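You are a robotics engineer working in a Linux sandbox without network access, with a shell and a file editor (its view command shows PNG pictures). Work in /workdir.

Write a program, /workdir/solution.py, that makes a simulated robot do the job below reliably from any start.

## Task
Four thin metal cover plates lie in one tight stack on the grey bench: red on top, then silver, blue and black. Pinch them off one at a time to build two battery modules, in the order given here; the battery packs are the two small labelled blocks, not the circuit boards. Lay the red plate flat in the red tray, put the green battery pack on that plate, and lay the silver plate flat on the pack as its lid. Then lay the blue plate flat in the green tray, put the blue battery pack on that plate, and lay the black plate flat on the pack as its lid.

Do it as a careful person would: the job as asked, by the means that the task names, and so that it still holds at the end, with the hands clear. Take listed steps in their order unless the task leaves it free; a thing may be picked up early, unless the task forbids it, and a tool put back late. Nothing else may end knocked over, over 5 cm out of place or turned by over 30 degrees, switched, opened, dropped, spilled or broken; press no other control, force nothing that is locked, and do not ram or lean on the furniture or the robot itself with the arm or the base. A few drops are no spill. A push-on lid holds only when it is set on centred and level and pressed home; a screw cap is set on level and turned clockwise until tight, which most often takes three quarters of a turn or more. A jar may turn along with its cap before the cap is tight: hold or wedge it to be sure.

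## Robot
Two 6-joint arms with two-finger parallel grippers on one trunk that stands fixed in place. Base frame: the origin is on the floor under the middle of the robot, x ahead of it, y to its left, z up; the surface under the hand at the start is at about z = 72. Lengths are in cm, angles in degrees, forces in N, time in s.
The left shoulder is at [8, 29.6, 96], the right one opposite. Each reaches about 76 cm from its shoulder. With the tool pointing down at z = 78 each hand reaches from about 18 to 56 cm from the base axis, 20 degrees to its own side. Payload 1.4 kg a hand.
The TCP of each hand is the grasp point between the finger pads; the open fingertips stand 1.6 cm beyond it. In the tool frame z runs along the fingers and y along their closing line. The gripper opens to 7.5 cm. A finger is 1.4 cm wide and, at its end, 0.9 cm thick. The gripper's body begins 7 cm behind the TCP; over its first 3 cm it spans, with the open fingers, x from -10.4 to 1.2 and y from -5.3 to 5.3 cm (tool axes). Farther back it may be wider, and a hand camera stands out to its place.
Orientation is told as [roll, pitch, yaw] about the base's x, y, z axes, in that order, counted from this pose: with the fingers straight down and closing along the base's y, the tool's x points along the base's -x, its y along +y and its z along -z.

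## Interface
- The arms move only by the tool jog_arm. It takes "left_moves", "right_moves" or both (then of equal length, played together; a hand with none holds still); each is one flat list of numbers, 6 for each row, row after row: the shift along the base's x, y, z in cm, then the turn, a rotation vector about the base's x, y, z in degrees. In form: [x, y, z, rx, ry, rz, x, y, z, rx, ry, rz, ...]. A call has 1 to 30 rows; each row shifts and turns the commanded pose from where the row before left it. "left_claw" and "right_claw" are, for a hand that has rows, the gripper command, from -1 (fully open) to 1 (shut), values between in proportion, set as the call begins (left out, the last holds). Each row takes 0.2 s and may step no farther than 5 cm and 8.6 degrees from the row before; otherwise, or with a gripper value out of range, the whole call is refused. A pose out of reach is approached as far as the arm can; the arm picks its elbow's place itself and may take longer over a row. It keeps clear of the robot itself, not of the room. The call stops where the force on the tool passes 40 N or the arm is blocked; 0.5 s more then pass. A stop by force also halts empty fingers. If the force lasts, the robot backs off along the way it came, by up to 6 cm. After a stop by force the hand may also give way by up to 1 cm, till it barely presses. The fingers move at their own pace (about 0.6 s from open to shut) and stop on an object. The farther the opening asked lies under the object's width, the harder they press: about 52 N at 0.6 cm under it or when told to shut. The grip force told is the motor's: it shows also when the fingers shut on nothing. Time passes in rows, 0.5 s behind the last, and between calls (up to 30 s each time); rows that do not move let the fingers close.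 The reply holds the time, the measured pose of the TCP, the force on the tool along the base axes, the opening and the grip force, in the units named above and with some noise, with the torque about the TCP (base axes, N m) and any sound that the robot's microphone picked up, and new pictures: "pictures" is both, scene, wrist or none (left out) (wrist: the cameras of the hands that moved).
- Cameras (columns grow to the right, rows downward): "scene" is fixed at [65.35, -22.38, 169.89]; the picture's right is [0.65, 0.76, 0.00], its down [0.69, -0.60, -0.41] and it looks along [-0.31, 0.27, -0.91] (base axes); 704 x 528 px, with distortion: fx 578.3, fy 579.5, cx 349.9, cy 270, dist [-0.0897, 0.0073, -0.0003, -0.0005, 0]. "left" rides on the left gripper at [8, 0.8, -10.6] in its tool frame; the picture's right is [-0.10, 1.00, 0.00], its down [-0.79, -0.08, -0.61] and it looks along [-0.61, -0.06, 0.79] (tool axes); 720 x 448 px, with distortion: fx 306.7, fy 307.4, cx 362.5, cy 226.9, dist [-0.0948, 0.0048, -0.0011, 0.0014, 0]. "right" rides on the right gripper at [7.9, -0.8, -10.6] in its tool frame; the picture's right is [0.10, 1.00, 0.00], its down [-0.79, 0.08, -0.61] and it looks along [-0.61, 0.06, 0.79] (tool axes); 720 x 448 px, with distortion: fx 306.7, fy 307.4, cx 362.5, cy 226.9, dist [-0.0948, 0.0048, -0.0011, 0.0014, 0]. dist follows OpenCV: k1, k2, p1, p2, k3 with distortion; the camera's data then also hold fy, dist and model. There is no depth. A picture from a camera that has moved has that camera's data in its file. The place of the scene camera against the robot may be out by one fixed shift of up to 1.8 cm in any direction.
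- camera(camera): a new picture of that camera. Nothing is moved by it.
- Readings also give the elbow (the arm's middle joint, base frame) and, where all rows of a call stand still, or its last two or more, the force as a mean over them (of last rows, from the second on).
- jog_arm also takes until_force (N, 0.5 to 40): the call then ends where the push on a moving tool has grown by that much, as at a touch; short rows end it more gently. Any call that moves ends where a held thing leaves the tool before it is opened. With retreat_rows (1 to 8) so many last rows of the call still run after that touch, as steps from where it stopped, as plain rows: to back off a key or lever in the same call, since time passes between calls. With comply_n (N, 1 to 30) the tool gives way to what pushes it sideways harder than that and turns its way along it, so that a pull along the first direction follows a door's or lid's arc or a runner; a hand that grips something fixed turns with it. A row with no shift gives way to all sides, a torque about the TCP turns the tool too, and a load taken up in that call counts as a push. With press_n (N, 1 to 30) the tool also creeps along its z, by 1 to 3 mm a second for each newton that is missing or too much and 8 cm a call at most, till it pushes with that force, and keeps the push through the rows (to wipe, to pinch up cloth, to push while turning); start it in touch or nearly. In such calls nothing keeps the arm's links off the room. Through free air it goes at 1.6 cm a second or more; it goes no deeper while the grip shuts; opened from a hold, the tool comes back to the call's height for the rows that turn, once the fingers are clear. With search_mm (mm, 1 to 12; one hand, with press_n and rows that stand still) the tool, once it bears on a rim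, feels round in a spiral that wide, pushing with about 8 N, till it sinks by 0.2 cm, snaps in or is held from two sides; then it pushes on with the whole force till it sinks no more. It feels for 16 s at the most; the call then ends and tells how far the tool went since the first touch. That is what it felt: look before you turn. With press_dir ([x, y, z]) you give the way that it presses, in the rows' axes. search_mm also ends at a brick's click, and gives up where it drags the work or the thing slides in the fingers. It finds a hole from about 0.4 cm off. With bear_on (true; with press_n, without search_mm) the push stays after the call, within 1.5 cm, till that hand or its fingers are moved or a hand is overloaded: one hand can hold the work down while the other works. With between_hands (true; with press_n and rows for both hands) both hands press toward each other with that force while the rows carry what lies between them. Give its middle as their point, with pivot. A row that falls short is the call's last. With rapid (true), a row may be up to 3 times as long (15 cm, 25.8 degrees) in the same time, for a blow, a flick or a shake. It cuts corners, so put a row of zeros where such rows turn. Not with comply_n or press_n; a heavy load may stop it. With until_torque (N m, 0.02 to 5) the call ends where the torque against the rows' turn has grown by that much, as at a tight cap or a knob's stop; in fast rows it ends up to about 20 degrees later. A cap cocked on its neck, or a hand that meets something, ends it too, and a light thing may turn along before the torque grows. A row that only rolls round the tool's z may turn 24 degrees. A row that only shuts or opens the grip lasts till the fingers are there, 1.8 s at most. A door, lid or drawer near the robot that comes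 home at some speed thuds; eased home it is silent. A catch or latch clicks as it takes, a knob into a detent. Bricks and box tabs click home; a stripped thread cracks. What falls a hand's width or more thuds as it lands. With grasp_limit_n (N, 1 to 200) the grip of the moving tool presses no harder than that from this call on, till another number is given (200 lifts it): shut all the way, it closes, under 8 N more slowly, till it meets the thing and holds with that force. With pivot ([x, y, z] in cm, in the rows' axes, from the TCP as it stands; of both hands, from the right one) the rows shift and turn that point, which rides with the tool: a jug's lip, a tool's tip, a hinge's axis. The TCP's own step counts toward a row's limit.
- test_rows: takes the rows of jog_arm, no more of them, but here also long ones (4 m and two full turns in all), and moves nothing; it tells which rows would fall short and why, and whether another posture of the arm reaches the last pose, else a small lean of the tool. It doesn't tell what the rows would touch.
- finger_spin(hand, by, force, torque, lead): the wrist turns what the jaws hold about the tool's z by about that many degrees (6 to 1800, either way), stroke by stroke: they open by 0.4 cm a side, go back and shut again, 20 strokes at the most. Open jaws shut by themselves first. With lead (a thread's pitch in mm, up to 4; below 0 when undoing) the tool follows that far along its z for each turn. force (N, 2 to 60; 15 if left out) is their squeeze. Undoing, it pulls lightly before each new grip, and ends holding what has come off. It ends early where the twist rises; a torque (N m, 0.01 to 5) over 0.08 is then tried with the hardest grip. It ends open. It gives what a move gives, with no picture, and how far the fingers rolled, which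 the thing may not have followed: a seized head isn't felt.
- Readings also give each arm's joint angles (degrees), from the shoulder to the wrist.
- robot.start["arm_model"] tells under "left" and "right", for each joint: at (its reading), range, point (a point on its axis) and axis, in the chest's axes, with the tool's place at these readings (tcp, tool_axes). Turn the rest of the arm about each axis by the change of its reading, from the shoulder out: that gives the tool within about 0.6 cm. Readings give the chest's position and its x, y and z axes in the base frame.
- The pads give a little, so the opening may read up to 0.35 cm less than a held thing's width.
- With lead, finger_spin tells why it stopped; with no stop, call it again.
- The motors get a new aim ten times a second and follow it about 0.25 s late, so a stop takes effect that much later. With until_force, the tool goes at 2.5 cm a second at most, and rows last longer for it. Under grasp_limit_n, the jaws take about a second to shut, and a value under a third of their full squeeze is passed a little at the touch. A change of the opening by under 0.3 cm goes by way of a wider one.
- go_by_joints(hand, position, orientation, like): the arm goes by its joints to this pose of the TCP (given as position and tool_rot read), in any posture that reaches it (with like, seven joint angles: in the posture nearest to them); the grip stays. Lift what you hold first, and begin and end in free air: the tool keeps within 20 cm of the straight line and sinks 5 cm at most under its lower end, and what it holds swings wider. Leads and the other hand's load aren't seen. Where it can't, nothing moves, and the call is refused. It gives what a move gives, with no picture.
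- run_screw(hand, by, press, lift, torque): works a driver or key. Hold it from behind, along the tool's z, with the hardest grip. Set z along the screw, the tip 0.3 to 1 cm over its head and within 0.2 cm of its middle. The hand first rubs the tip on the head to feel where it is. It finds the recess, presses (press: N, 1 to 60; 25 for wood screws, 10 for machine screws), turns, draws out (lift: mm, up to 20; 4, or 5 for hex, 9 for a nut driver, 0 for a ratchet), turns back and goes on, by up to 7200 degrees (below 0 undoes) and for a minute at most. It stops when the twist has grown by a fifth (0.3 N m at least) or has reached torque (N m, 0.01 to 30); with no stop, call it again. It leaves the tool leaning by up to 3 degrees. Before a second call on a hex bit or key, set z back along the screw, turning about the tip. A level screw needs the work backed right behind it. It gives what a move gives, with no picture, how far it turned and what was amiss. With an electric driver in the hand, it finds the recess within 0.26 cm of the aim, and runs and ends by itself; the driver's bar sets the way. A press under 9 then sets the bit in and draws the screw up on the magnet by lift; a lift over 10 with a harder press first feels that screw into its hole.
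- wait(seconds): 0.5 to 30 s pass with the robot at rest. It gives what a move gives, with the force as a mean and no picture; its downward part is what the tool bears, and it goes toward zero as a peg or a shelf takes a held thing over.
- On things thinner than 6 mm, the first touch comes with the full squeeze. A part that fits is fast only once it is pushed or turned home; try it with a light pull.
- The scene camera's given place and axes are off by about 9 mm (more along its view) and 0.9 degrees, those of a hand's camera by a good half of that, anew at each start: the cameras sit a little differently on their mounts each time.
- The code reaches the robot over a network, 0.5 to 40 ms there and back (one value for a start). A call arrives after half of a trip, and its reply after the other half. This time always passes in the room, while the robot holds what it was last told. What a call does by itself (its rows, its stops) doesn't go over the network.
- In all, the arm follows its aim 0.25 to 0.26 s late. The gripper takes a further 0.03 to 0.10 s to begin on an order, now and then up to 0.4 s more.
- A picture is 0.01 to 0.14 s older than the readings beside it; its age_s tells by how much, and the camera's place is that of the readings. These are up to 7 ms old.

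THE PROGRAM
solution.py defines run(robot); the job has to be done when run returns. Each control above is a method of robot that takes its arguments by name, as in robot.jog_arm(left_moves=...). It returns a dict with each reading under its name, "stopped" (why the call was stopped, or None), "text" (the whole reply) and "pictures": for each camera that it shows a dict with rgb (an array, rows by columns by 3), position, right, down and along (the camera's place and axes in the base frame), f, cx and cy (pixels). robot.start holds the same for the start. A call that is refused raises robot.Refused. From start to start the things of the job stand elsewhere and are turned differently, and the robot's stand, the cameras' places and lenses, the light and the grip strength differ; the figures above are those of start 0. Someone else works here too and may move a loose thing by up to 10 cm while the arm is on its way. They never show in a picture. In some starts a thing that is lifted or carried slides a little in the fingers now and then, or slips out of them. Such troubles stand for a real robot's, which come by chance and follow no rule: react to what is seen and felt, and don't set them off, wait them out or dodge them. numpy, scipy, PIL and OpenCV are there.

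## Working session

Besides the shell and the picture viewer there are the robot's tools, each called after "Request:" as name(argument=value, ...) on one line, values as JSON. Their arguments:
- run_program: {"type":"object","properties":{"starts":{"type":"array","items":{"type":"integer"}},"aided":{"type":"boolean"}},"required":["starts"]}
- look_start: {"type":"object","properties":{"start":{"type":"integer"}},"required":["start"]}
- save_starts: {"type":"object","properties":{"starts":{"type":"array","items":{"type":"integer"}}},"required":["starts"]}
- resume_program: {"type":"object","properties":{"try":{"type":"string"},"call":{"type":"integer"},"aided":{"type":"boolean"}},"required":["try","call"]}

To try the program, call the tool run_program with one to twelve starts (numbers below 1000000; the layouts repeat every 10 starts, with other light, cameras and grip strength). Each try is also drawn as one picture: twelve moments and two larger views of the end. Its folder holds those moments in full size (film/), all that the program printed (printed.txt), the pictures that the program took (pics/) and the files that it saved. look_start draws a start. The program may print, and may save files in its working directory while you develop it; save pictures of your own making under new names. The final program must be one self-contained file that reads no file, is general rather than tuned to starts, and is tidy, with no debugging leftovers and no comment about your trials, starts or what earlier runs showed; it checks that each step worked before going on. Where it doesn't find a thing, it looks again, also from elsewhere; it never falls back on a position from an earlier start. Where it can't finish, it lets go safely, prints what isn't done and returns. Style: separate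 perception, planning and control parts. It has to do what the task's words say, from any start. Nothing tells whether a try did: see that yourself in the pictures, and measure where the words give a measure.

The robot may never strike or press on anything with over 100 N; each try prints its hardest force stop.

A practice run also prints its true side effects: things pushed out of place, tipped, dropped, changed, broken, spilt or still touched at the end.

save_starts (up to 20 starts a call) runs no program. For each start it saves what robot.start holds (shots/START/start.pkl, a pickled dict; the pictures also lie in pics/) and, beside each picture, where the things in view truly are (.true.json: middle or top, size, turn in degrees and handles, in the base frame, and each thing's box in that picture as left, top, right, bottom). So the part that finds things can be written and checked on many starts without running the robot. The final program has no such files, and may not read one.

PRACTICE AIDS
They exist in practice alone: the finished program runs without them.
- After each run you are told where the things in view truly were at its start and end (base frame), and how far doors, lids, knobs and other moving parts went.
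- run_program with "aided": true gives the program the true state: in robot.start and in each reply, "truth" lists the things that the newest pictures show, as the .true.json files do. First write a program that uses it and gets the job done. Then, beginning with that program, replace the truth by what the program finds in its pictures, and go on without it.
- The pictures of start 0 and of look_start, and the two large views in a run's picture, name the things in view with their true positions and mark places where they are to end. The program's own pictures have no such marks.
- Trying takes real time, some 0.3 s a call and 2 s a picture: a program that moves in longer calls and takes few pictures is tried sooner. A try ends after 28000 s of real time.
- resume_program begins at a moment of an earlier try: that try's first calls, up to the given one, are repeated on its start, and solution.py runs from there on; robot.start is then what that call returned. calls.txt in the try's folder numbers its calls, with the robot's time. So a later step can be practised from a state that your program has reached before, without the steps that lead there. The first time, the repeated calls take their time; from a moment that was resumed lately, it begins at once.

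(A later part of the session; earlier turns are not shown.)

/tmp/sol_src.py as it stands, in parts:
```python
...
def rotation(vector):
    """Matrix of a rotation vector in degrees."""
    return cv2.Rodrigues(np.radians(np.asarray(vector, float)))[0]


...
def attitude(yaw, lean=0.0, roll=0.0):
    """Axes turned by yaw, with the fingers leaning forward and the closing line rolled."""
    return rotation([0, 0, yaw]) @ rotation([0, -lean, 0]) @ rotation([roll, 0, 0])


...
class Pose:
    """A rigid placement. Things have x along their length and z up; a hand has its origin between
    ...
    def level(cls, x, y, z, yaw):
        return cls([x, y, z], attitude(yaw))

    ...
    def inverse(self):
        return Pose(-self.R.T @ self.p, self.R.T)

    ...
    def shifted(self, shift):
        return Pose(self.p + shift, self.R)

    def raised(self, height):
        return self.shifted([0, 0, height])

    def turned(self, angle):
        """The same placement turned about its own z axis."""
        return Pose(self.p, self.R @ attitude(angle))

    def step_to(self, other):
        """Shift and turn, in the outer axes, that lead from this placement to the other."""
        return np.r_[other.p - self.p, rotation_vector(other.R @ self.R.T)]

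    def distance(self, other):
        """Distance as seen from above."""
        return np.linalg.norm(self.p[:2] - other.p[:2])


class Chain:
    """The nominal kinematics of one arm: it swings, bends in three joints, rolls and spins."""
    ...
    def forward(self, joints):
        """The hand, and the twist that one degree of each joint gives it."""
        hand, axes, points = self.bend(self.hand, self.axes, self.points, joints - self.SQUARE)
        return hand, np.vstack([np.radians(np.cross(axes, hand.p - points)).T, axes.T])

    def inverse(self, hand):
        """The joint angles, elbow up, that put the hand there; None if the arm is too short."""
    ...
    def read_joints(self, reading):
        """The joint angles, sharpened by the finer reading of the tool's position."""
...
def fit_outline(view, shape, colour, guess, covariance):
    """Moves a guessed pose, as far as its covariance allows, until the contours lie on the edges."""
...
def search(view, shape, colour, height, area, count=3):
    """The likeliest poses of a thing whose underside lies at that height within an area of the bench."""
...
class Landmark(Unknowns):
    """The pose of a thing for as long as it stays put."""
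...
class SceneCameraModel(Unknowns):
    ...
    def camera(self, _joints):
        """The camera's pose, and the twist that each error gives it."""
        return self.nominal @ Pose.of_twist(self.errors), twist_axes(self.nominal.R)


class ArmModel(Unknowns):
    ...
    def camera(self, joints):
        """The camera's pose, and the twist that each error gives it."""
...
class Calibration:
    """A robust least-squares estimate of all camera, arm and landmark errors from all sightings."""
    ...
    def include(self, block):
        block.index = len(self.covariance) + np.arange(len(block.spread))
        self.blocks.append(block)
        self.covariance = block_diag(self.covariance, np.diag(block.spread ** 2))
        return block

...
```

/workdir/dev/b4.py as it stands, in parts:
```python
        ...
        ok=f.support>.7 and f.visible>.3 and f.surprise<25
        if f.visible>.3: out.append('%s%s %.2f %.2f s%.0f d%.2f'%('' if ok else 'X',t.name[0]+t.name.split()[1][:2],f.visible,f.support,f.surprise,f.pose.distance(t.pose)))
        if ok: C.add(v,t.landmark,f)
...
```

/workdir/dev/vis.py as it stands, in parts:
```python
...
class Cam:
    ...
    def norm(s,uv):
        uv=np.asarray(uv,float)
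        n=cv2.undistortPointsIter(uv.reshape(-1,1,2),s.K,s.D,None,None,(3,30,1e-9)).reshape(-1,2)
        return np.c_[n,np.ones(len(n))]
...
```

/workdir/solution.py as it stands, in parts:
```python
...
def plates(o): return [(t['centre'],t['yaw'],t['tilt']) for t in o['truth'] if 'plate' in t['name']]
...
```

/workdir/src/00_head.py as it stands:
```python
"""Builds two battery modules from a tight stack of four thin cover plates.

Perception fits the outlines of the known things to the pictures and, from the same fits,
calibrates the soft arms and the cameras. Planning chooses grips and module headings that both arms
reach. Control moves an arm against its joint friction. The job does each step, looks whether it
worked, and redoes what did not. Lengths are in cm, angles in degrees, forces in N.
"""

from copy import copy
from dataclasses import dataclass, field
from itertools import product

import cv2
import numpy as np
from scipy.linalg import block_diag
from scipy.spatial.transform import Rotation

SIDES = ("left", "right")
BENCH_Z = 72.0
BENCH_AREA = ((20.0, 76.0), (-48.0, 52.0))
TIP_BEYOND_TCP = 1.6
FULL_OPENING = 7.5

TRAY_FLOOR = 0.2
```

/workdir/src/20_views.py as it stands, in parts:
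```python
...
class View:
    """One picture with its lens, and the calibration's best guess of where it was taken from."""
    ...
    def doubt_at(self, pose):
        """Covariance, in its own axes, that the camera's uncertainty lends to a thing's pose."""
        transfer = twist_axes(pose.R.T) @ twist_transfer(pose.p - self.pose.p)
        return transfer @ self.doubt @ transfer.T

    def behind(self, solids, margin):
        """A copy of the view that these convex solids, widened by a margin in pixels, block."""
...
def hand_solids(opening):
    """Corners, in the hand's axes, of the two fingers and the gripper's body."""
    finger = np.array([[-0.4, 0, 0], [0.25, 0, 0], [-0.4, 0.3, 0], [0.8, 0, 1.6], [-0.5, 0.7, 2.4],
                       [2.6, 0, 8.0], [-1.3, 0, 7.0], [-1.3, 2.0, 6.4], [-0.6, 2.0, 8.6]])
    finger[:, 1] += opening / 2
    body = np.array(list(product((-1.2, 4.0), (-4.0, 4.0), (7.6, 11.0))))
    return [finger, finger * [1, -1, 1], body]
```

View /workdir/pics/a.png

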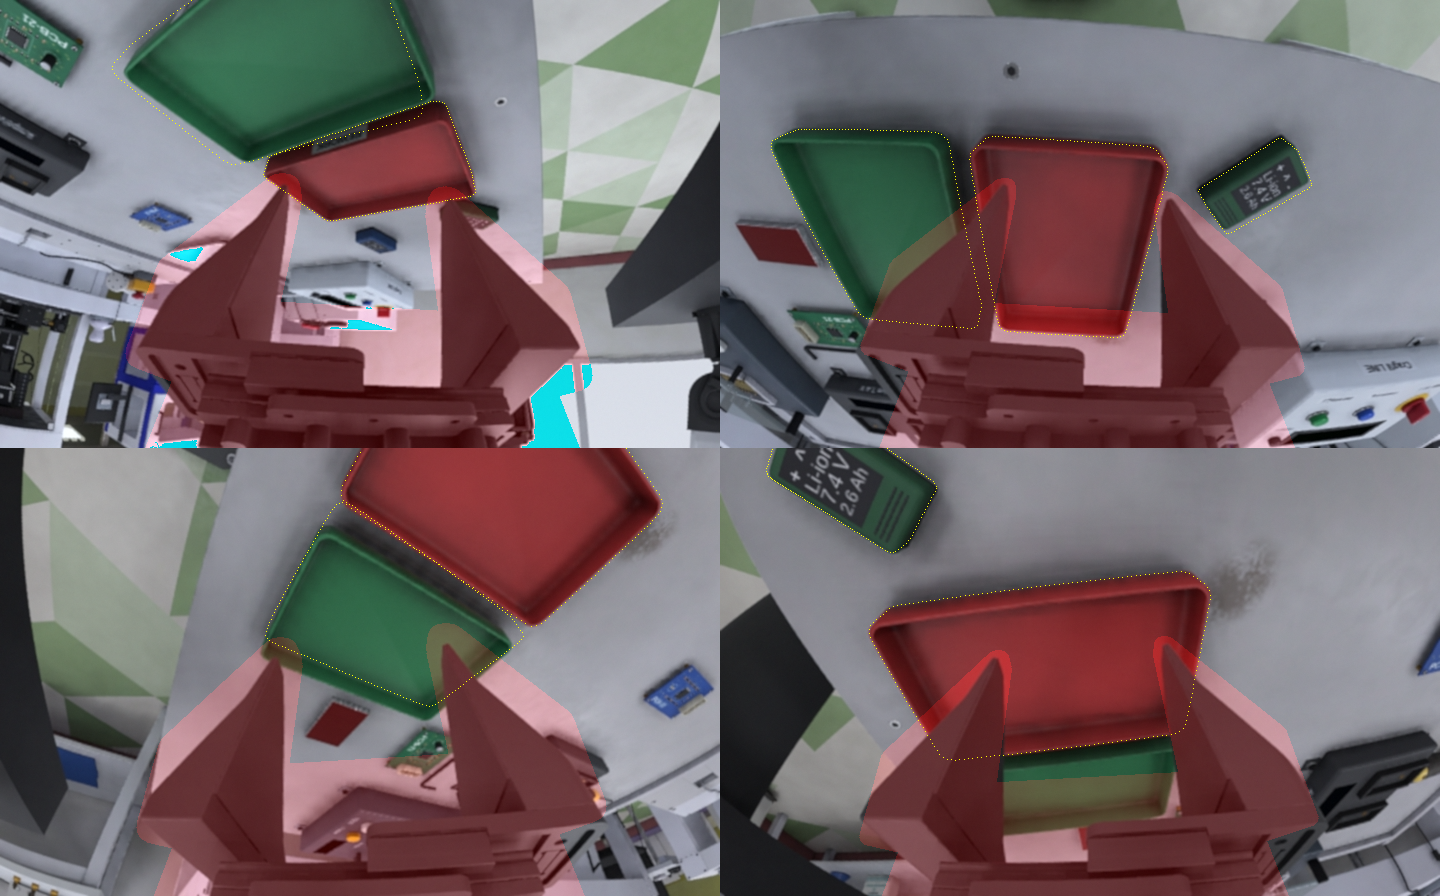

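```bash
cd /workdir/src; sed -i 's/body = np.array(list(product((-1.2, 4.0), (-4.0, 4.0), (7.6, 11.0))))/body = np.array(list(product((-0.6, 4.0), (-4.0, 4.0), (7.9, 11.0))))/' 20_views.py
cat > 50_world.py <<'E'


# ---------------------------------------------------------------------------
# Perception: what lies where
# ---------------------------------------------------------------------------

@dataclass(eq=False)
class Thing:
    """A tray, pack or plate. Its pose has its origin in the middle of its underside."""

    name: str
    shape: Shape
    colour: str
    landmark: Landmark = None
    support: "Thing" = None

    @property
    def pose(self):
        return self.landmark.pose

    @property
    def surface(self):
        """Height at which something laid on or in it comes to rest."""
        return self.landmark.anchor.p[2] + (TRAY_FLOOR if self.shape is TRAY else self.shape.size[2])

    def rests_on(self, other):
        return self.support is not None and (self.support is other or self.support.rests_on(other))


class World:
    """The things of the job, as last seen."""

    ANYWHERE = [20.0, 20.0, 0.03, 0.2, 0.2, 60.0]
    NEARBY = [0.4, 0.4, 0.03, 0.2, 0.2, 4.0]
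    AFTER_SEARCH = np.diag([1 / 0.5, 1 / 0.5, 0, 0, 0, 1 / 6.0]) ** 2

    def __init__(self, start):
        self.calibration = Calibration(start)
        self.trays = {colour: Thing(colour + " tray", TRAY, colour) for colour in ("red", "green")}
        self.packs = {colour: Thing(colour + " pack", PACK, colour) for colour in ("green", "blue")}
        self.plates = {colour: Thing(colour + " plate", PLATE, colour)
                       for colour in ("red", "silver", "blue", "black")}
        self.things = [*self.trays.values(), *self.packs.values(), *self.plates.values()]

    def put(self, thing, pose, height, spread):
        anchor = Pose.level(*pose.p[:2], height, pose.yaw)
        thing.landmark = self.calibration.include(Landmark(anchor, spread))

    def track(self, view, thing):
        """Fits the thing where it is expected."""
        doubt = self.calibration.doubt(view, thing.landmark)
        return fit_outline(view, thing.shape, thing.colour, thing.pose, doubt)

    def seek(self, view, thing, height, area):
        """Fits the thing at the likeliest place within an area."""
        sightings = []
        for guess in search(view, thing.shape, thing.colour, height, area):
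            loose = view.doubt_at(guess) + np.diag(self.ANYWHERE) ** 2
            doubt = np.linalg.inv(np.linalg.inv(loose) + self.AFTER_SEARCH)
            sightings.append(fit_outline(view, thing.shape, thing.colour, guess, doubt))
        return max(filter(None, sightings), key=lambda seen: seen.support * seen.visible ** 0.3, default=None)

    def locate(self, view, thing, height=BENCH_Z, roam=True):
        """Looks for the thing where it was, then around there. Tells whether it was seen."""
        area = BENCH_AREA
        if thing.landmark:
            seen = self.track(view, thing)
            thing.last = seen
            if seen and seen.support > (0.45 if thing.shape is PACK else 0.65) and seen.visible > 0.35 and seen.surprise < 25:
                self.calibration.add(view, thing.landmark, seen)
                return True
            if not roam:
                return False
            height, area = thing.landmark.anchor.p[2], np.add.outer(thing.pose.p[:2], [-12, 12])
        seen = self.seek(view, thing, height, area)
        thing.last = seen
        if not (seen and seen.support > 0.72 and seen.visible > 0.5):
            return False
        self.put(thing, seen.pose, height, self.ANYWHERE)
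        self.calibration.add(view, thing.landmark, seen)
        return True
E
cat > 60_planning.py <<'E'


# ---------------------------------------------------------------------------
# Planning
# ---------------------------------------------------------------------------

class Planner:
    """Chooses grips, places and viewpoints that the arms reach without strain."""

    LEANS = (0, 8, 16, 24, 31)

    def __init__(self, models):
        self.models = models

    def strain(self, side, hand):
        """How near this pose is to the ends of the arm's reach; infinite beyond them."""
        model = self.models[side]
        joints = model.joints_for(hand)
        if joints is None or not 29 < joints[2] < 150:
            return np.inf
        if (joints < model.chain.limits[:, 0] + 4).any() or (joints > model.chain.limits[:, 1] - 4).any():
            return np.inf
        return (max(0, 50 - joints[2]) / 18) ** 2 + (max(0, abs(joints[5]) - 95) / 20) ** 2

    def column_strain(self, side, hand):
        """The same for coming down to this pose from the carrying height."""
        strain = self.strain(side, hand)
        return strain if np.isinf(strain) else max(strain, self.strain(side, hand.raised(6)))

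    @staticmethod
    def grip(shape, lean, roll=0):
        """The hand, in the thing's axes, that grips it across its width."""
        if shape is PLATE:
            return Pose([0, 0, PLATE.size[2] - PINCH_DEPTH], attitude(0, lean))
        height = 0.7 + 3.0 * np.sin(np.radians(abs(roll)))
        return Pose([0.8 * np.tan(np.radians(lean)), 0, height], attitude(0, lean, roll))

    def ends(self, side, pose, grip):
        """The lesser strain of the two ways round that a thing can be held at this pose, and that way."""
        options = [(self.column_strain(side, pose.turned(turn) @ grip), turn) for turn in (0, 180)]
        return min(options)

    def pick_ups(self, shape, pose):
        """For each arm and lean that can take the thing from there: the cost and the hand's pose."""
        options = {}
        for side, lean in product(SIDES, self.LEANS):
            for roll in (0, 7, -7, 14, -14, 21, -21) if shape is PACK else (0,):
                grip = self.grip(shape, lean, roll)
                strain, turn = self.ends(side, pose, grip)
                cost = strain + (lean / 16) ** 2 + abs(roll) / 2
                if cost < options.get((side, lean), (np.inf,))[0]:
                    options[side, lean] = cost, pose.turned(turn) @ grip
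        return options

    def transfer(self, shape, pick_ups, goal):
        """Cost, arm and gripping pose of the best of these pick-ups for bringing a thing to the goal."""
        best = (np.inf, None, None)
        for (side, lean), (cost, hand) in sorted(pick_ups.items(), key=lambda option: option[1][0]):
            if cost < best[0]:
                cost += self.ends(side, goal, self.grip(shape, lean))[0]
                best = (cost, side, hand) if cost < best[0] else best
        return best

    def module_place(self, tray, parts):
        """The pose, in the tray's axes, at which the parts (shape, pick-ups) are stacked most easily."""
        places = [((along / 3.5) ** 2 + (across / 1.5) ** 2 + (0.8 if yaw % 90 else 0),
                   Pose.level(along, across, TRAY_FLOOR, yaw))
                  for along, across, yaw in product((0, 2, -2, 3.5, -3.5), (0, 1, -1), range(0, 180, 15))]
        best, lowest = None, np.inf
        for cost, place in sorted(places, key=lambda option: option[0]):
            goal = tray.pose @ place
            for shape, pick_ups in parts:
                if cost < lowest:
                    cost += self.transfer(shape, pick_ups, goal)[0]
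                    goal = goal.raised(shape.size[2])
            if cost < lowest:
                best, lowest = place, cost
        return best

    def viewpoint(self, side, point, yaw, lean, height):
        """A reachable pose, with about this heading, from which the point shows between the fingers."""
        for ahead, extra, turn in product((0, 4, 8, 12), (0, 15), (0, 20, -20, 45, -45)):
            hand = Pose.level(*point[:2], height, yaw + turn) @ Pose([4 - ahead, 0, 0], attitude(0, lean + extra))
            if self.strain(side, hand) < 1.5:
                return hand
        return None
E
cat > 70_control.py <<'E'


# ---------------------------------------------------------------------------
# Control
# ---------------------------------------------------------------------------

class Setback(Exception):
    """A step did not work; the job looks again and retries."""


class Arm:
    """Moves one hand to true poses. It aims each joint beyond its goal by the lag that it has learnt."""

    FRICTION = (0.25, 0.75, 0.55, 0.3, 0.2, 0.2)

    def __init__(self, robot, model):
        self.robot, self.model, self.chain, self.side = robot, model, model.chain, model.chain.side
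        self.bias, self.friction = np.zeros(6), np.array(self.FRICTION)
        self.read(robot.start)
        self.command = self.tool_at(self.joints)

    def read(self, reading):
        self.reading = reading
        self.joints = self.chain.read_joints(reading)
        self.opening = reading[self.side + "_opening"]
        self.squeeze = reading[self.side + "_grasp_force"]

    def tool_at(self, joints):
        return self.chain.forward(joints)[0] @ Chain.TOOL_IN_HAND

    @property
    def hand(self):
        return self.model.hand(self.joints)

    def joints_for(self, hand):
        joints = self.model.joints_for(hand)
        if joints is None or (joints < self.chain.limits[:, 0]).any() or (joints > self.chain.limits[:, 1]).any():
            raise Setback(f"a pose is out of the {self.side} arm's reach")
        return joints

    def send(self, aims, **options):
        """Commands these joint angles one after the other."""
        rows = []
        for aim in aims:
            tool = self.tool_at(aim)
            step = self.command.step_to(tool)
            count = int(max(np.linalg.norm(step[:3]) / 4.8, np.linalg.norm(step[3:]) / 8.3)) + 1
            rows += [step / count] * count
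            self.command = tool
        for first in range(0, len(rows), 30):
            moves = {self.side + "_moves": np.ravel(rows[first:first + 30]).tolist()}
            self.read(self.robot.jog_arm(**moves, **options))
            if self.reading["stopped"]:
                self.command = self.tool_at(self.joints + self.bias)
                raise Setback(f"the {self.side} arm stopped: {self.reading['stopped']}")

    def follow(self, path, speed, free):
        """Eases along a path of joint angles at up to that many cm a row; in free air it learns the lag."""
        tools = [self.tool_at(joints) for joints in path]
        steps = np.array([before.step_to(after) for before, after in zip(tools, tools[1:])])
        efforts = np.maximum(np.linalg.norm(steps[:, :3], axis=1), np.linalg.norm(steps[:, 3:], axis=1) / 2.2)
        marks = np.r_[0, np.cumsum(efforts + 1e-6)]
        shares = (1 - np.cos(np.linspace(0, np.pi, int(1.57 * marks[-1] / speed) + 4))) / 2
        joints = np.transpose([np.interp(shares * marks[-1], marks, angles) for angles in np.transpose(path)])
        senses = np.clip(np.diff(joints, axis=0) / np.diff(shares)[:, None] / 0.12, -1, 1)
        aims = joints[1:] + self.bias + self.friction * senses
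        self.send([*aims, aims[-1]])
        if free:
            moved = (self.joints - path[0]) * senses[-1] > 0.25
            shortfall = np.where(moved, np.clip(path[-1] - self.joints, -1, 1), 0)
            self.bias += 0.5 * shortfall
            self.friction = np.clip(self.friction + 0.3 * shortfall * senses[-1], 0.05, 1.5)

    def travel(self, goal, speed=3.5):
        """Swings to a pose; the joints turn evenly, so the way stays within reach."""
        self.follow(np.linspace(self.joints, self.joints_for(goal), 12), speed, free=True)

    def slide(self, goal, speed=1.2, free=True):
        """Goes to a pose along a straight line."""
        start = self.hand
        step = start.step_to(goal)
        between = [Pose(start.p + share * step[:3], rotation(share * step[3:]) @ start.R)
                   for share in np.linspace(0.2, 1, 5)]
        self.follow([self.joints] + [self.joints_for(hand) for hand in between], speed, free)

    def land(self, goal, tolerance):
        """Comes down to a pose, anew if need be, until its height is met within the tolerance."""
        for _ in range(8):
            self.slide(goal.raised(0.7))
            self.slide(goal, speed=0.3)
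            error = self.hand.step_to(goal)
            roll = goal.R[:, 0] @ error[3:]
            if abs(error[2]) + 2.5 * abs(np.radians(roll)) < tolerance and np.linalg.norm(error[:2]) < 0.15:
                return
        raise Setback(f"the {self.side} hand does not settle")

    def feel_down(self, expected, depth):
        """Comes down on a pose in short steps until something stops the hand; returns where it did."""
        self.slide(expected.raised(0.8))
        for lower in np.arange(0.0, depth + 0.6, 0.25):
            before = self.hand
            self.slide(expected.raised(-lower), speed=0.3, free=False)
            if before.p[2] - self.hand.p[2] < 0.06 and self.hand.p[2] - expected.p[2] + lower > 0.3:
                return self.hand
        raise Setback(f"the {self.side} hand felt nothing beneath it")

    def set_opening(self, opening):
        """Moves the fingers while the joints, aimed at where they stand, keep still."""
        claw = float(np.clip(1 - 2 * opening / FULL_OPENING, -1, 1))
        self.send([self.joints + self.bias] * 5, **{self.side + "_claw": claw})
E
sed -i 's/^TRAY_FLOOR = 0.2/TRAY_FLOOR = 0.2\nPINCH_DEPTH = 0.135\nCARRY_Z = BENCH_Z + 6.0/' 00_head.py
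cd ../dev; cat > rec.py <<'E'


# ---- dev recorder ----
import pickle, time as _time
np.set_printoptions(precision=2, suppress=True, linewidth=200)
class Rec:
    def __init__(s, robot):
        s.r=robot; s.start=robot.start; s.Refused=robot.Refused; s.n=0; s.log=[]; s.views=[]; s.truth={}; s.t=0; s.note(robot.start)
    def note(s,o):
        if o.get('truth'): s.truth=o['truth']
        s.t=o.get('time_s',s.t)
    def __getattr__(s, name):
        def call(*a,**k):
            o=getattr(s.r,name)(*a,**k); s.n+=1; s.note(o)
            s.log.append((name,k,{a:b for a,b in o.items() if a!='pictures'}))
            if o.get('stopped'): print('   STOP',s.n,o['stopped'])
            for c,p in (o.get('pictures') or {}).items(): s.pic={a:b for a,b in p.items() if a!='rgb'}
            return o
        return call
    def save(s):
        st={k:v for k,v in s.start.items() if k!='pictures'}; st['pictures']={c:{a:b for a,b in p.items() if a!='rgb'} for c,p in s.start['pictures'].items()}
        pickle.dump(dict(start=st,log=s.log,views=s.views),open('rec.pkl','wb'))
E
cat > e4.py <<'E'

class Job:
    def __init__(s,robot):
        s.robot=robot; s.world=World(robot.start); s.cal=s.world.calibration; s.planner=Planner(s.cal.models)
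        s.arms={h:Arm(robot,s.cal.models[h]) for h in SIDES}; s.held=None; s.parked={h:False for h in SIDES}
    def park(s,arm):
        if s.parked[arm.side]: return
        sg=1 if arm.side=='left' else -1
        if arm.hand.p[2]<CARRY_Z+2: arm.slide(arm.hand.raised(CARRY_Z+3-arm.hand.p[2]),speed=2)
        arm.travel(Pose.level(30,sg*48,90,sg*30)); s.parked[arm.side]=True
    def use(s,side):
        s.park(s.arms['left' if side=='right' else 'right']); s.parked[side]=False; return s.arms[side]
    def look(s,arm,tag,*things):
        cam=arm.side if arm else 'scene'
        o=s.robot.camera(camera=cam); v=View(cam,o['pictures'][cam],arm.joints if arm else None); s.cal.place(v)
        if arm:
            v=v.behind([arm.hand@S for S in hand_solids(arm.opening)],7)
            v0=v
            if s.held:
                t,inh=s.held
                if t.colour not in('silver','black'):
                    f=fit_outline(v,t.shape,t.colour,arm.hand@inh,np.diag([.3,.2,.15,2,3,3])**2)
                    if f:
                        new=arm.hand.inverse@f.pose; print('    held %.2f %.2f'%(f.visible,f.support),(inh.inverse@new).twist)
                v=v.behind([arm.hand@inh@t.shape.body],6)
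            for t in s.world.trays.values():
                if t.pose.distance(arm.hand)<24: s.world.locate(v,t,roam=t.pose.distance(arm.hand)<12)
        out=[]
        for t in things:
            if t.colour in('silver','black'): continue
            ok=s.world.locate(v,t,72.6 if t.shape is PLATE else 72,roam=not arm or t.support is None); f=t.last
            out.append('%s %s %s'%(t.name,ok,'%.2f %.2f'%(f.visible,f.support) if f else ''))
        print(s.robot.n,'t%.0f'%s.robot.t,'look',cam,tag,out)
        s.robot.views.append(dict(n=s.robot.n,tag=tag,cam=cam,pic=s.robot.pic,joints=v.joints,opening=arm.opening if arm else None,pose=v.pose.twist,doubt=v.doubt,hand=arm.hand.twist if arm else None,
            held=(s.held[0].name,s.held[1].twist) if s.held else None,things={t.name:t.pose.twist for t in s.world.things if t.landmark},truth=s.robot.truth,focus=[t.name for t in things]))
    def calibrate(s,side):
        arm=s.use(side); tray=s.world.trays['red' if side=='left' else 'green']; sh=arm.chain.points[0]
        rad=np.degrees(np.arctan2(*(tray.pose.p-sh)[1::-1])); sg=1 if side=='left' else -1
        for yaw,lean,z in ((-75*sg,0,14),(-30*sg,25,11),(0,0,11),(45*sg,0,9),(90*sg,0,9)):
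            h=s.planner.viewpoint(side,tray.pose.p,rad+yaw,lean,72+z)
            if h is None: continue
            arm.travel(h); s.look(arm,'cal')
        print('  errors',arm.model.errors,'lag',arm.bias,arm.friction)
    def aside(s,arm,hand):
        return min((hand.shifted(attitude(hand.yaw)@d) for d in ([1.5,6.5,0],[1.5,-6.5,0],[-1,7,0],[-1,-7,0])),key=lambda h:s.planner.strain(arm.side,h))
    def pick(s,t,goal):
        for k in range(3):
            cost,side,hand=s.planner.transfer(t.shape,s.planner.pick_ups(t.shape,t.pose),goal)
            arm=s.use(side); grip=t.pose.inverse@hand; old=t.pose
            if k==0: arm.set_opening(6.2 if t.shape is PLATE else 7)
            if arm.hand.p[2]<CARRY_Z-1: arm.slide(arm.hand.raised(CARRY_Z-arm.hand.p[2]))
            arm.travel(hand.raised(CARRY_Z-hand.p[2])); s.look(arm,'pick6',t)
            if t.pose.distance(old)<1.5: break
        print(' grip',t.name,side,'cost %.1f'%cost,grip.twist,arm.joints)
        arm.slide((t.pose@grip).raised(2.5)); s.look(arm,'pick2',t)
        hand=Pose.level(*t.pose.p[:2],t.landmark.anchor.p[2],t.pose.yaw)@grip
        if t.shape is PLATE:
            top=hand.raised(PINCH_DEPTH); zs=[]
            for sg in (-1,1):
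                c=arm.feel_down(top@Pose([0,-sg*1.2,0]),.8); zs.append((c@[0,sg*arm.opening/2,0])[2]); arm.slide(c.raised(.8))
                top=top.raised(zs[-1]-top.p[2])
            roll=np.degrees((zs[1]-zs[0])/(arm.opening-2.4+2.4))
            hand=Pose([*hand.p[:2],np.mean(zs)-PINCH_DEPTH],rotation(attitude(hand.yaw)[:,0]*roll)@hand.R)
            n=s.robot.n; arm.land(hand,.035); e=hand.step_to(arm.hand); arm.set_opening(4.7)
            print('  touch',np.array(zs)-t.surface,'roll %.2f'%roll,'landings',(s.robot.n-n-1)//2,e,'closed',hand.step_to(arm.hand),arm.opening,arm.squeeze)
        else:
            arm.slide(hand); arm.set_opening(3.3); print('  closed',hand.step_to(arm.hand),arm.opening,arm.squeeze)
        pose=t.pose.turned(180*(grip.R[0,0]<0)); s.held=(t,arm.hand.inverse@pose); below=t.support; t.landmark=None
        if below: s.world.put(below,pose,pose.p[2]-.2,World.NEARBY)
        h=arm.hand; arm.slide(h.raised(1),speed=.4); d=h.raised(1).step_to(arm.hand); arm.slide(h.raised(CARRY_Z-pose.p[2])); print('  lift',d,arm.opening,arm.squeeze); s.look(arm,'lifted')
        if below: arm.slide(s.aside(arm,arm.hand),speed=2); s.look(arm,'rest',below)
        return arm
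    def place(s,arm,on,rel):
        t,inh=s.held; grip=inh.inverse
        def goal():
            g=on.pose@rel; g=Pose.level(*g.p[:2],on.surface,g.yaw); return g.turned(s.planner.ends(arm.side,g,grip)[1])
        g=goal(); up=(g@grip).raised(CARRY_Z-g.p[2]); arm.travel(s.aside(arm,up),speed=2.5); s.look(arm,'target',on)
        g=goal(); arm.travel((g@grip).raised(CARRY_Z-g.p[2]),speed=2); s.look(arm,'over')
        g=goal(); c=arm.feel_down(g@grip,.8); print('  set',t.name,(g@grip).step_to(c),arm.opening,arm.squeeze,arm.joints)
        arm.set_opening(6.5); s.held=None; s.world.put(t,g,on.surface,World.NEARBY); t.support=on
        h=arm.hand; arm.slide(h.raised(1),speed=.4); arm.slide(h.raised(3)); s.look(arm,'placed3',t); arm.slide(h.raised(7)); s.look(arm,'placed7',t)
        print('  result',(g.inverse@t.pose).twist)
    def run(s):
        W=s.world
        for a in s.arms.values(): s.park(a)
        P=list(W.plates.values())
        s.look(None,'scene',*W.trays.values(),*W.packs.values(),P[0])
        for a,b in zip(P,P[1:]): a.support=b
        s.calibrate('left'); s.calibrate('right')
        for tray,base,pack,lid in ((W.trays['red'],P[0],W.packs['green'],P[1]),(W.trays['green'],P[2],W.packs['blue'],P[3])):
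            pu=s.planner.pick_ups(PLATE,base.pose); t0=_time.process_time()
            rel=s.planner.module_place(tray,[(PLATE,pu),(PACK,s.planner.pick_ups(PACK,pack.pose)),(PLATE,pu)]); print('module',rel.twist,'%.1fs'%(_time.process_time()-t0))
            for t,on in ((base,tray),(pack,base),(lid,pack)):
                r=rel if on is tray else Pose()
                arm=s.pick(t,(on.pose@r).raised(0 if on is tray else on.shape.size[2])); s.place(arm,on,r)
                if t is not base or 1: s.park(arm); s.look(None,'scene')
def run(robot):
    r=Rec(robot)
    try: Job(r).run()
    except Setback as e: print('SETBACK',e)
    finally: r.save()
E
cat ../src/[0-9]*.py rec.py e4.py > ../solution.py; cd ..; python -c "import solution"
```

```text
(no output)
```

Request:
run_program(starts=[1], aided=true)

```text
start 1: the program ran to its end; ended at 109 s after 53 calls; force stops 0; side effects: none; picture: runs/005_start1/film.png
truly, at the start (base frame, cm): aluminium plate middle [44.0, -27.0, 72.7], turned -90.0 degrees; red rework tray middle [33.6, 4.8, 73.2], turned -2.0 degrees; battery pack middle [47.9, 22.4, 73.1], turned 20.0 degrees; aluminium plate middle [44.0, -27.0, 72.5], turned -90.0 degrees; aluminium plate middle [44.0, -27.0, 72.3], turned -90.0 degrees; green pass tray middle [42.0, -13.0, 73.2], turned 0.0 degrees; battery pack middle [53.3, 5.0, 73.1], turned 2.0 degrees; aluminium plate middle [44.0, -27.0, 72.1], turned -90.0 degrees; circuit board middle [58.0, -27.0, 72.9], turned -86.0 degrees; hex key middle [65.5, -31.0, 72.2], turned -85.0 degrees; test button middle [59.2, -44.0, 77.2], slid to -0.0 (shut 0.0, open 0.4); flash button middle [59.2, -49.0, 77.2], slid to -0.0 (shut 0.0, open 0.4)
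truly, at the end (base frame, cm): aluminium plate middle [37.0, -12.4, 72.5], turned -141.0 degrees; red rework tray middle [33.6, 4.8, 73.2], turned -2.0 degrees; battery pack middle [47.9, 22.4, 73.1], turned 20.0 degrees; aluminium plate middle [44.0, -27.0, 72.5], turned -90.0 degrees; aluminium plate middle [44.0, -27.0, 72.3], turned -90.0 degrees; green pass tray middle [42.0, -13.0, 73.2], turned 0.0 degrees; battery pack middle [53.3, 5.0, 73.1], turned 2.0 degrees; aluminium plate middle [44.0, -27.0, 72.1], turned -90.0 degrees; circuit board middle [58.0, -27.0, 72.9], turned -86.0 degrees; hex key middle [65.5, -31.0, 72.2], turned -85.0 degrees; engrave button middle [65.0, 45.0, 78.7], slid to -0.0 (shut 0.0, open 0.4); main switch middle [65.0, 55.0, 79.1], turned to 0.0 degrees (shut 0.0, open 90.0); inspect button middle [65.0, 37.0, 78.7], slid to -0.0 (shut 0.0, open 0.4)
truly, parts that move: test button slides from 0 (shut) to 4 (open) mm: -0 at the start, -0 to -0 on the way, -0 at the end; flash button slides from 0 (shut) to 4 (open) mm: -0 at the start, -0 to -0 on the way, -0 at the end; engrave button slides from 0 (shut) to 4 (open) mm: -0 at the start, -0 to -0 on the way, -0 at the end; main switch turns from 0 (shut) to 90 (open) degrees: 0 at the start, 0 to 0 on the way, 0 at the end; inspect button slides from 0 (shut) to 4 (open) mm: -0 at the start, -0 to -0 on the way, -0 at the end; tester lid clamp turns from 0 (shut) to 90 (open) degrees: 90 at the start, 90 to 90 on the way, 90 at the end; tester lid turns from 0 (shut) to 100 (open) degrees: -0 at the start, -0 to -0 on the way, -0 at the end; kitchen scale tare button slides from 0 (shut) to 2 (open) mm: -0 at the start, -0 to -0 on the way, -0 at the end
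3 t9 look scene scene ['red tray True 1.00 1.00', 'green tray True 1.00 1.00', 'green pack True 1.00 1.00', 'blue pack True 1.00 1.00', 'red plate True 1.00 1.00']
6 t18 look left cal []
8 t22 look left cal []
10 t25 look left cal []
12 t28 look left cal []
14 t31 look left cal []
  errors [ 0.06  0.03  1.43 -0.75  0.39  3.59  0.02 -0.13 -0.06 -0.23 -0.21 -0.01  0.18 -0.44 -0.09 -0.22 -0.19 -0.11 -0.14 -0.09 -0.06] lag [ 0.11 -0.04 -0.11  0.02 -0.12  0.04] [0.3  0.59 0.26 0.18 0.23 0.3 ]
17 t44 look right cal []
19 t47 look right cal []
21 t50 look right cal []
23 t54 look right cal []
25 t57 look right cal []
  errors [ 0.11  0.34  0.71  0.26  2.34  0.02 -0.07 -0.13 -0.09 -0.28  0.2   0.01  0.05 -0.26  0.16  0.12 -0.33 -0.3   0.26  0.15  0.08] lag [-0.01  0.11 -0.45  0.4   0.01  0.1 ] [0.24 0.68 0.29 0.21 0.09 0.35]
module [0.  0.  0.2 0.  0.  0. ] 0.2s
29 t67 look right pick6 ['red plate True 1.00 1.00']
 grip red plate right cost 0.0 [ 0.   -0.    0.06  0.    0.    0.  ] [ 10.03  35.16 100.67  42.97  87.68 -79.52]
31 t70 look right pick2 ['red plate True 1.00 1.00']
  touch [-0.44 -0.35] roll 0.86 landings 2 [-0.04 -0.07  0.02 -0.    0.18 -0.  ] closed [ 0.18 -0.11  0.03  0.04 -0.29 -0.11] 4.92 14.8
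  lift [ 0.08  0.04  0.04  0.16 -0.23  0.03] 4.92 15.2
    held 0.69 1.00 [ 0.07 -0.19  0.05 -0.23  0.5   0.09]
50 t102 look right lifted []
    held 0.69 1.00 [ 0.09 -0.18  0.02 -0.21  0.36  0.06]
52 t105 look right rest []
   STOP 53 stopped in row 19 (right hand): the held thing left the tool; the commanded pose is now the measured one
SETBACK the right arm stopped: stopped in row 19 (right hand): the held thing left the tool; the commanded pose is now the measured one
```

```bash
cd /workdir; sed -i 's/^TRAY_FLOOR = 0.2/TRAY_FLOOR = 0.4/' src/00_head.py; cat >> dev/rec.py <<'E'
_out=open('out.txt','w'); _print=print
def print(*a):
    _print(*a,file=_out,flush=True)
    if not str(a[0])[:1].isdigit() and not str(a[0]).startswith(' ') and not str(a[0]).startswith('module'): _print(*a)
E
cat src/[0-9]*.py dev/rec.py dev/e4.py > solution.py
```

```text
(no output)
```

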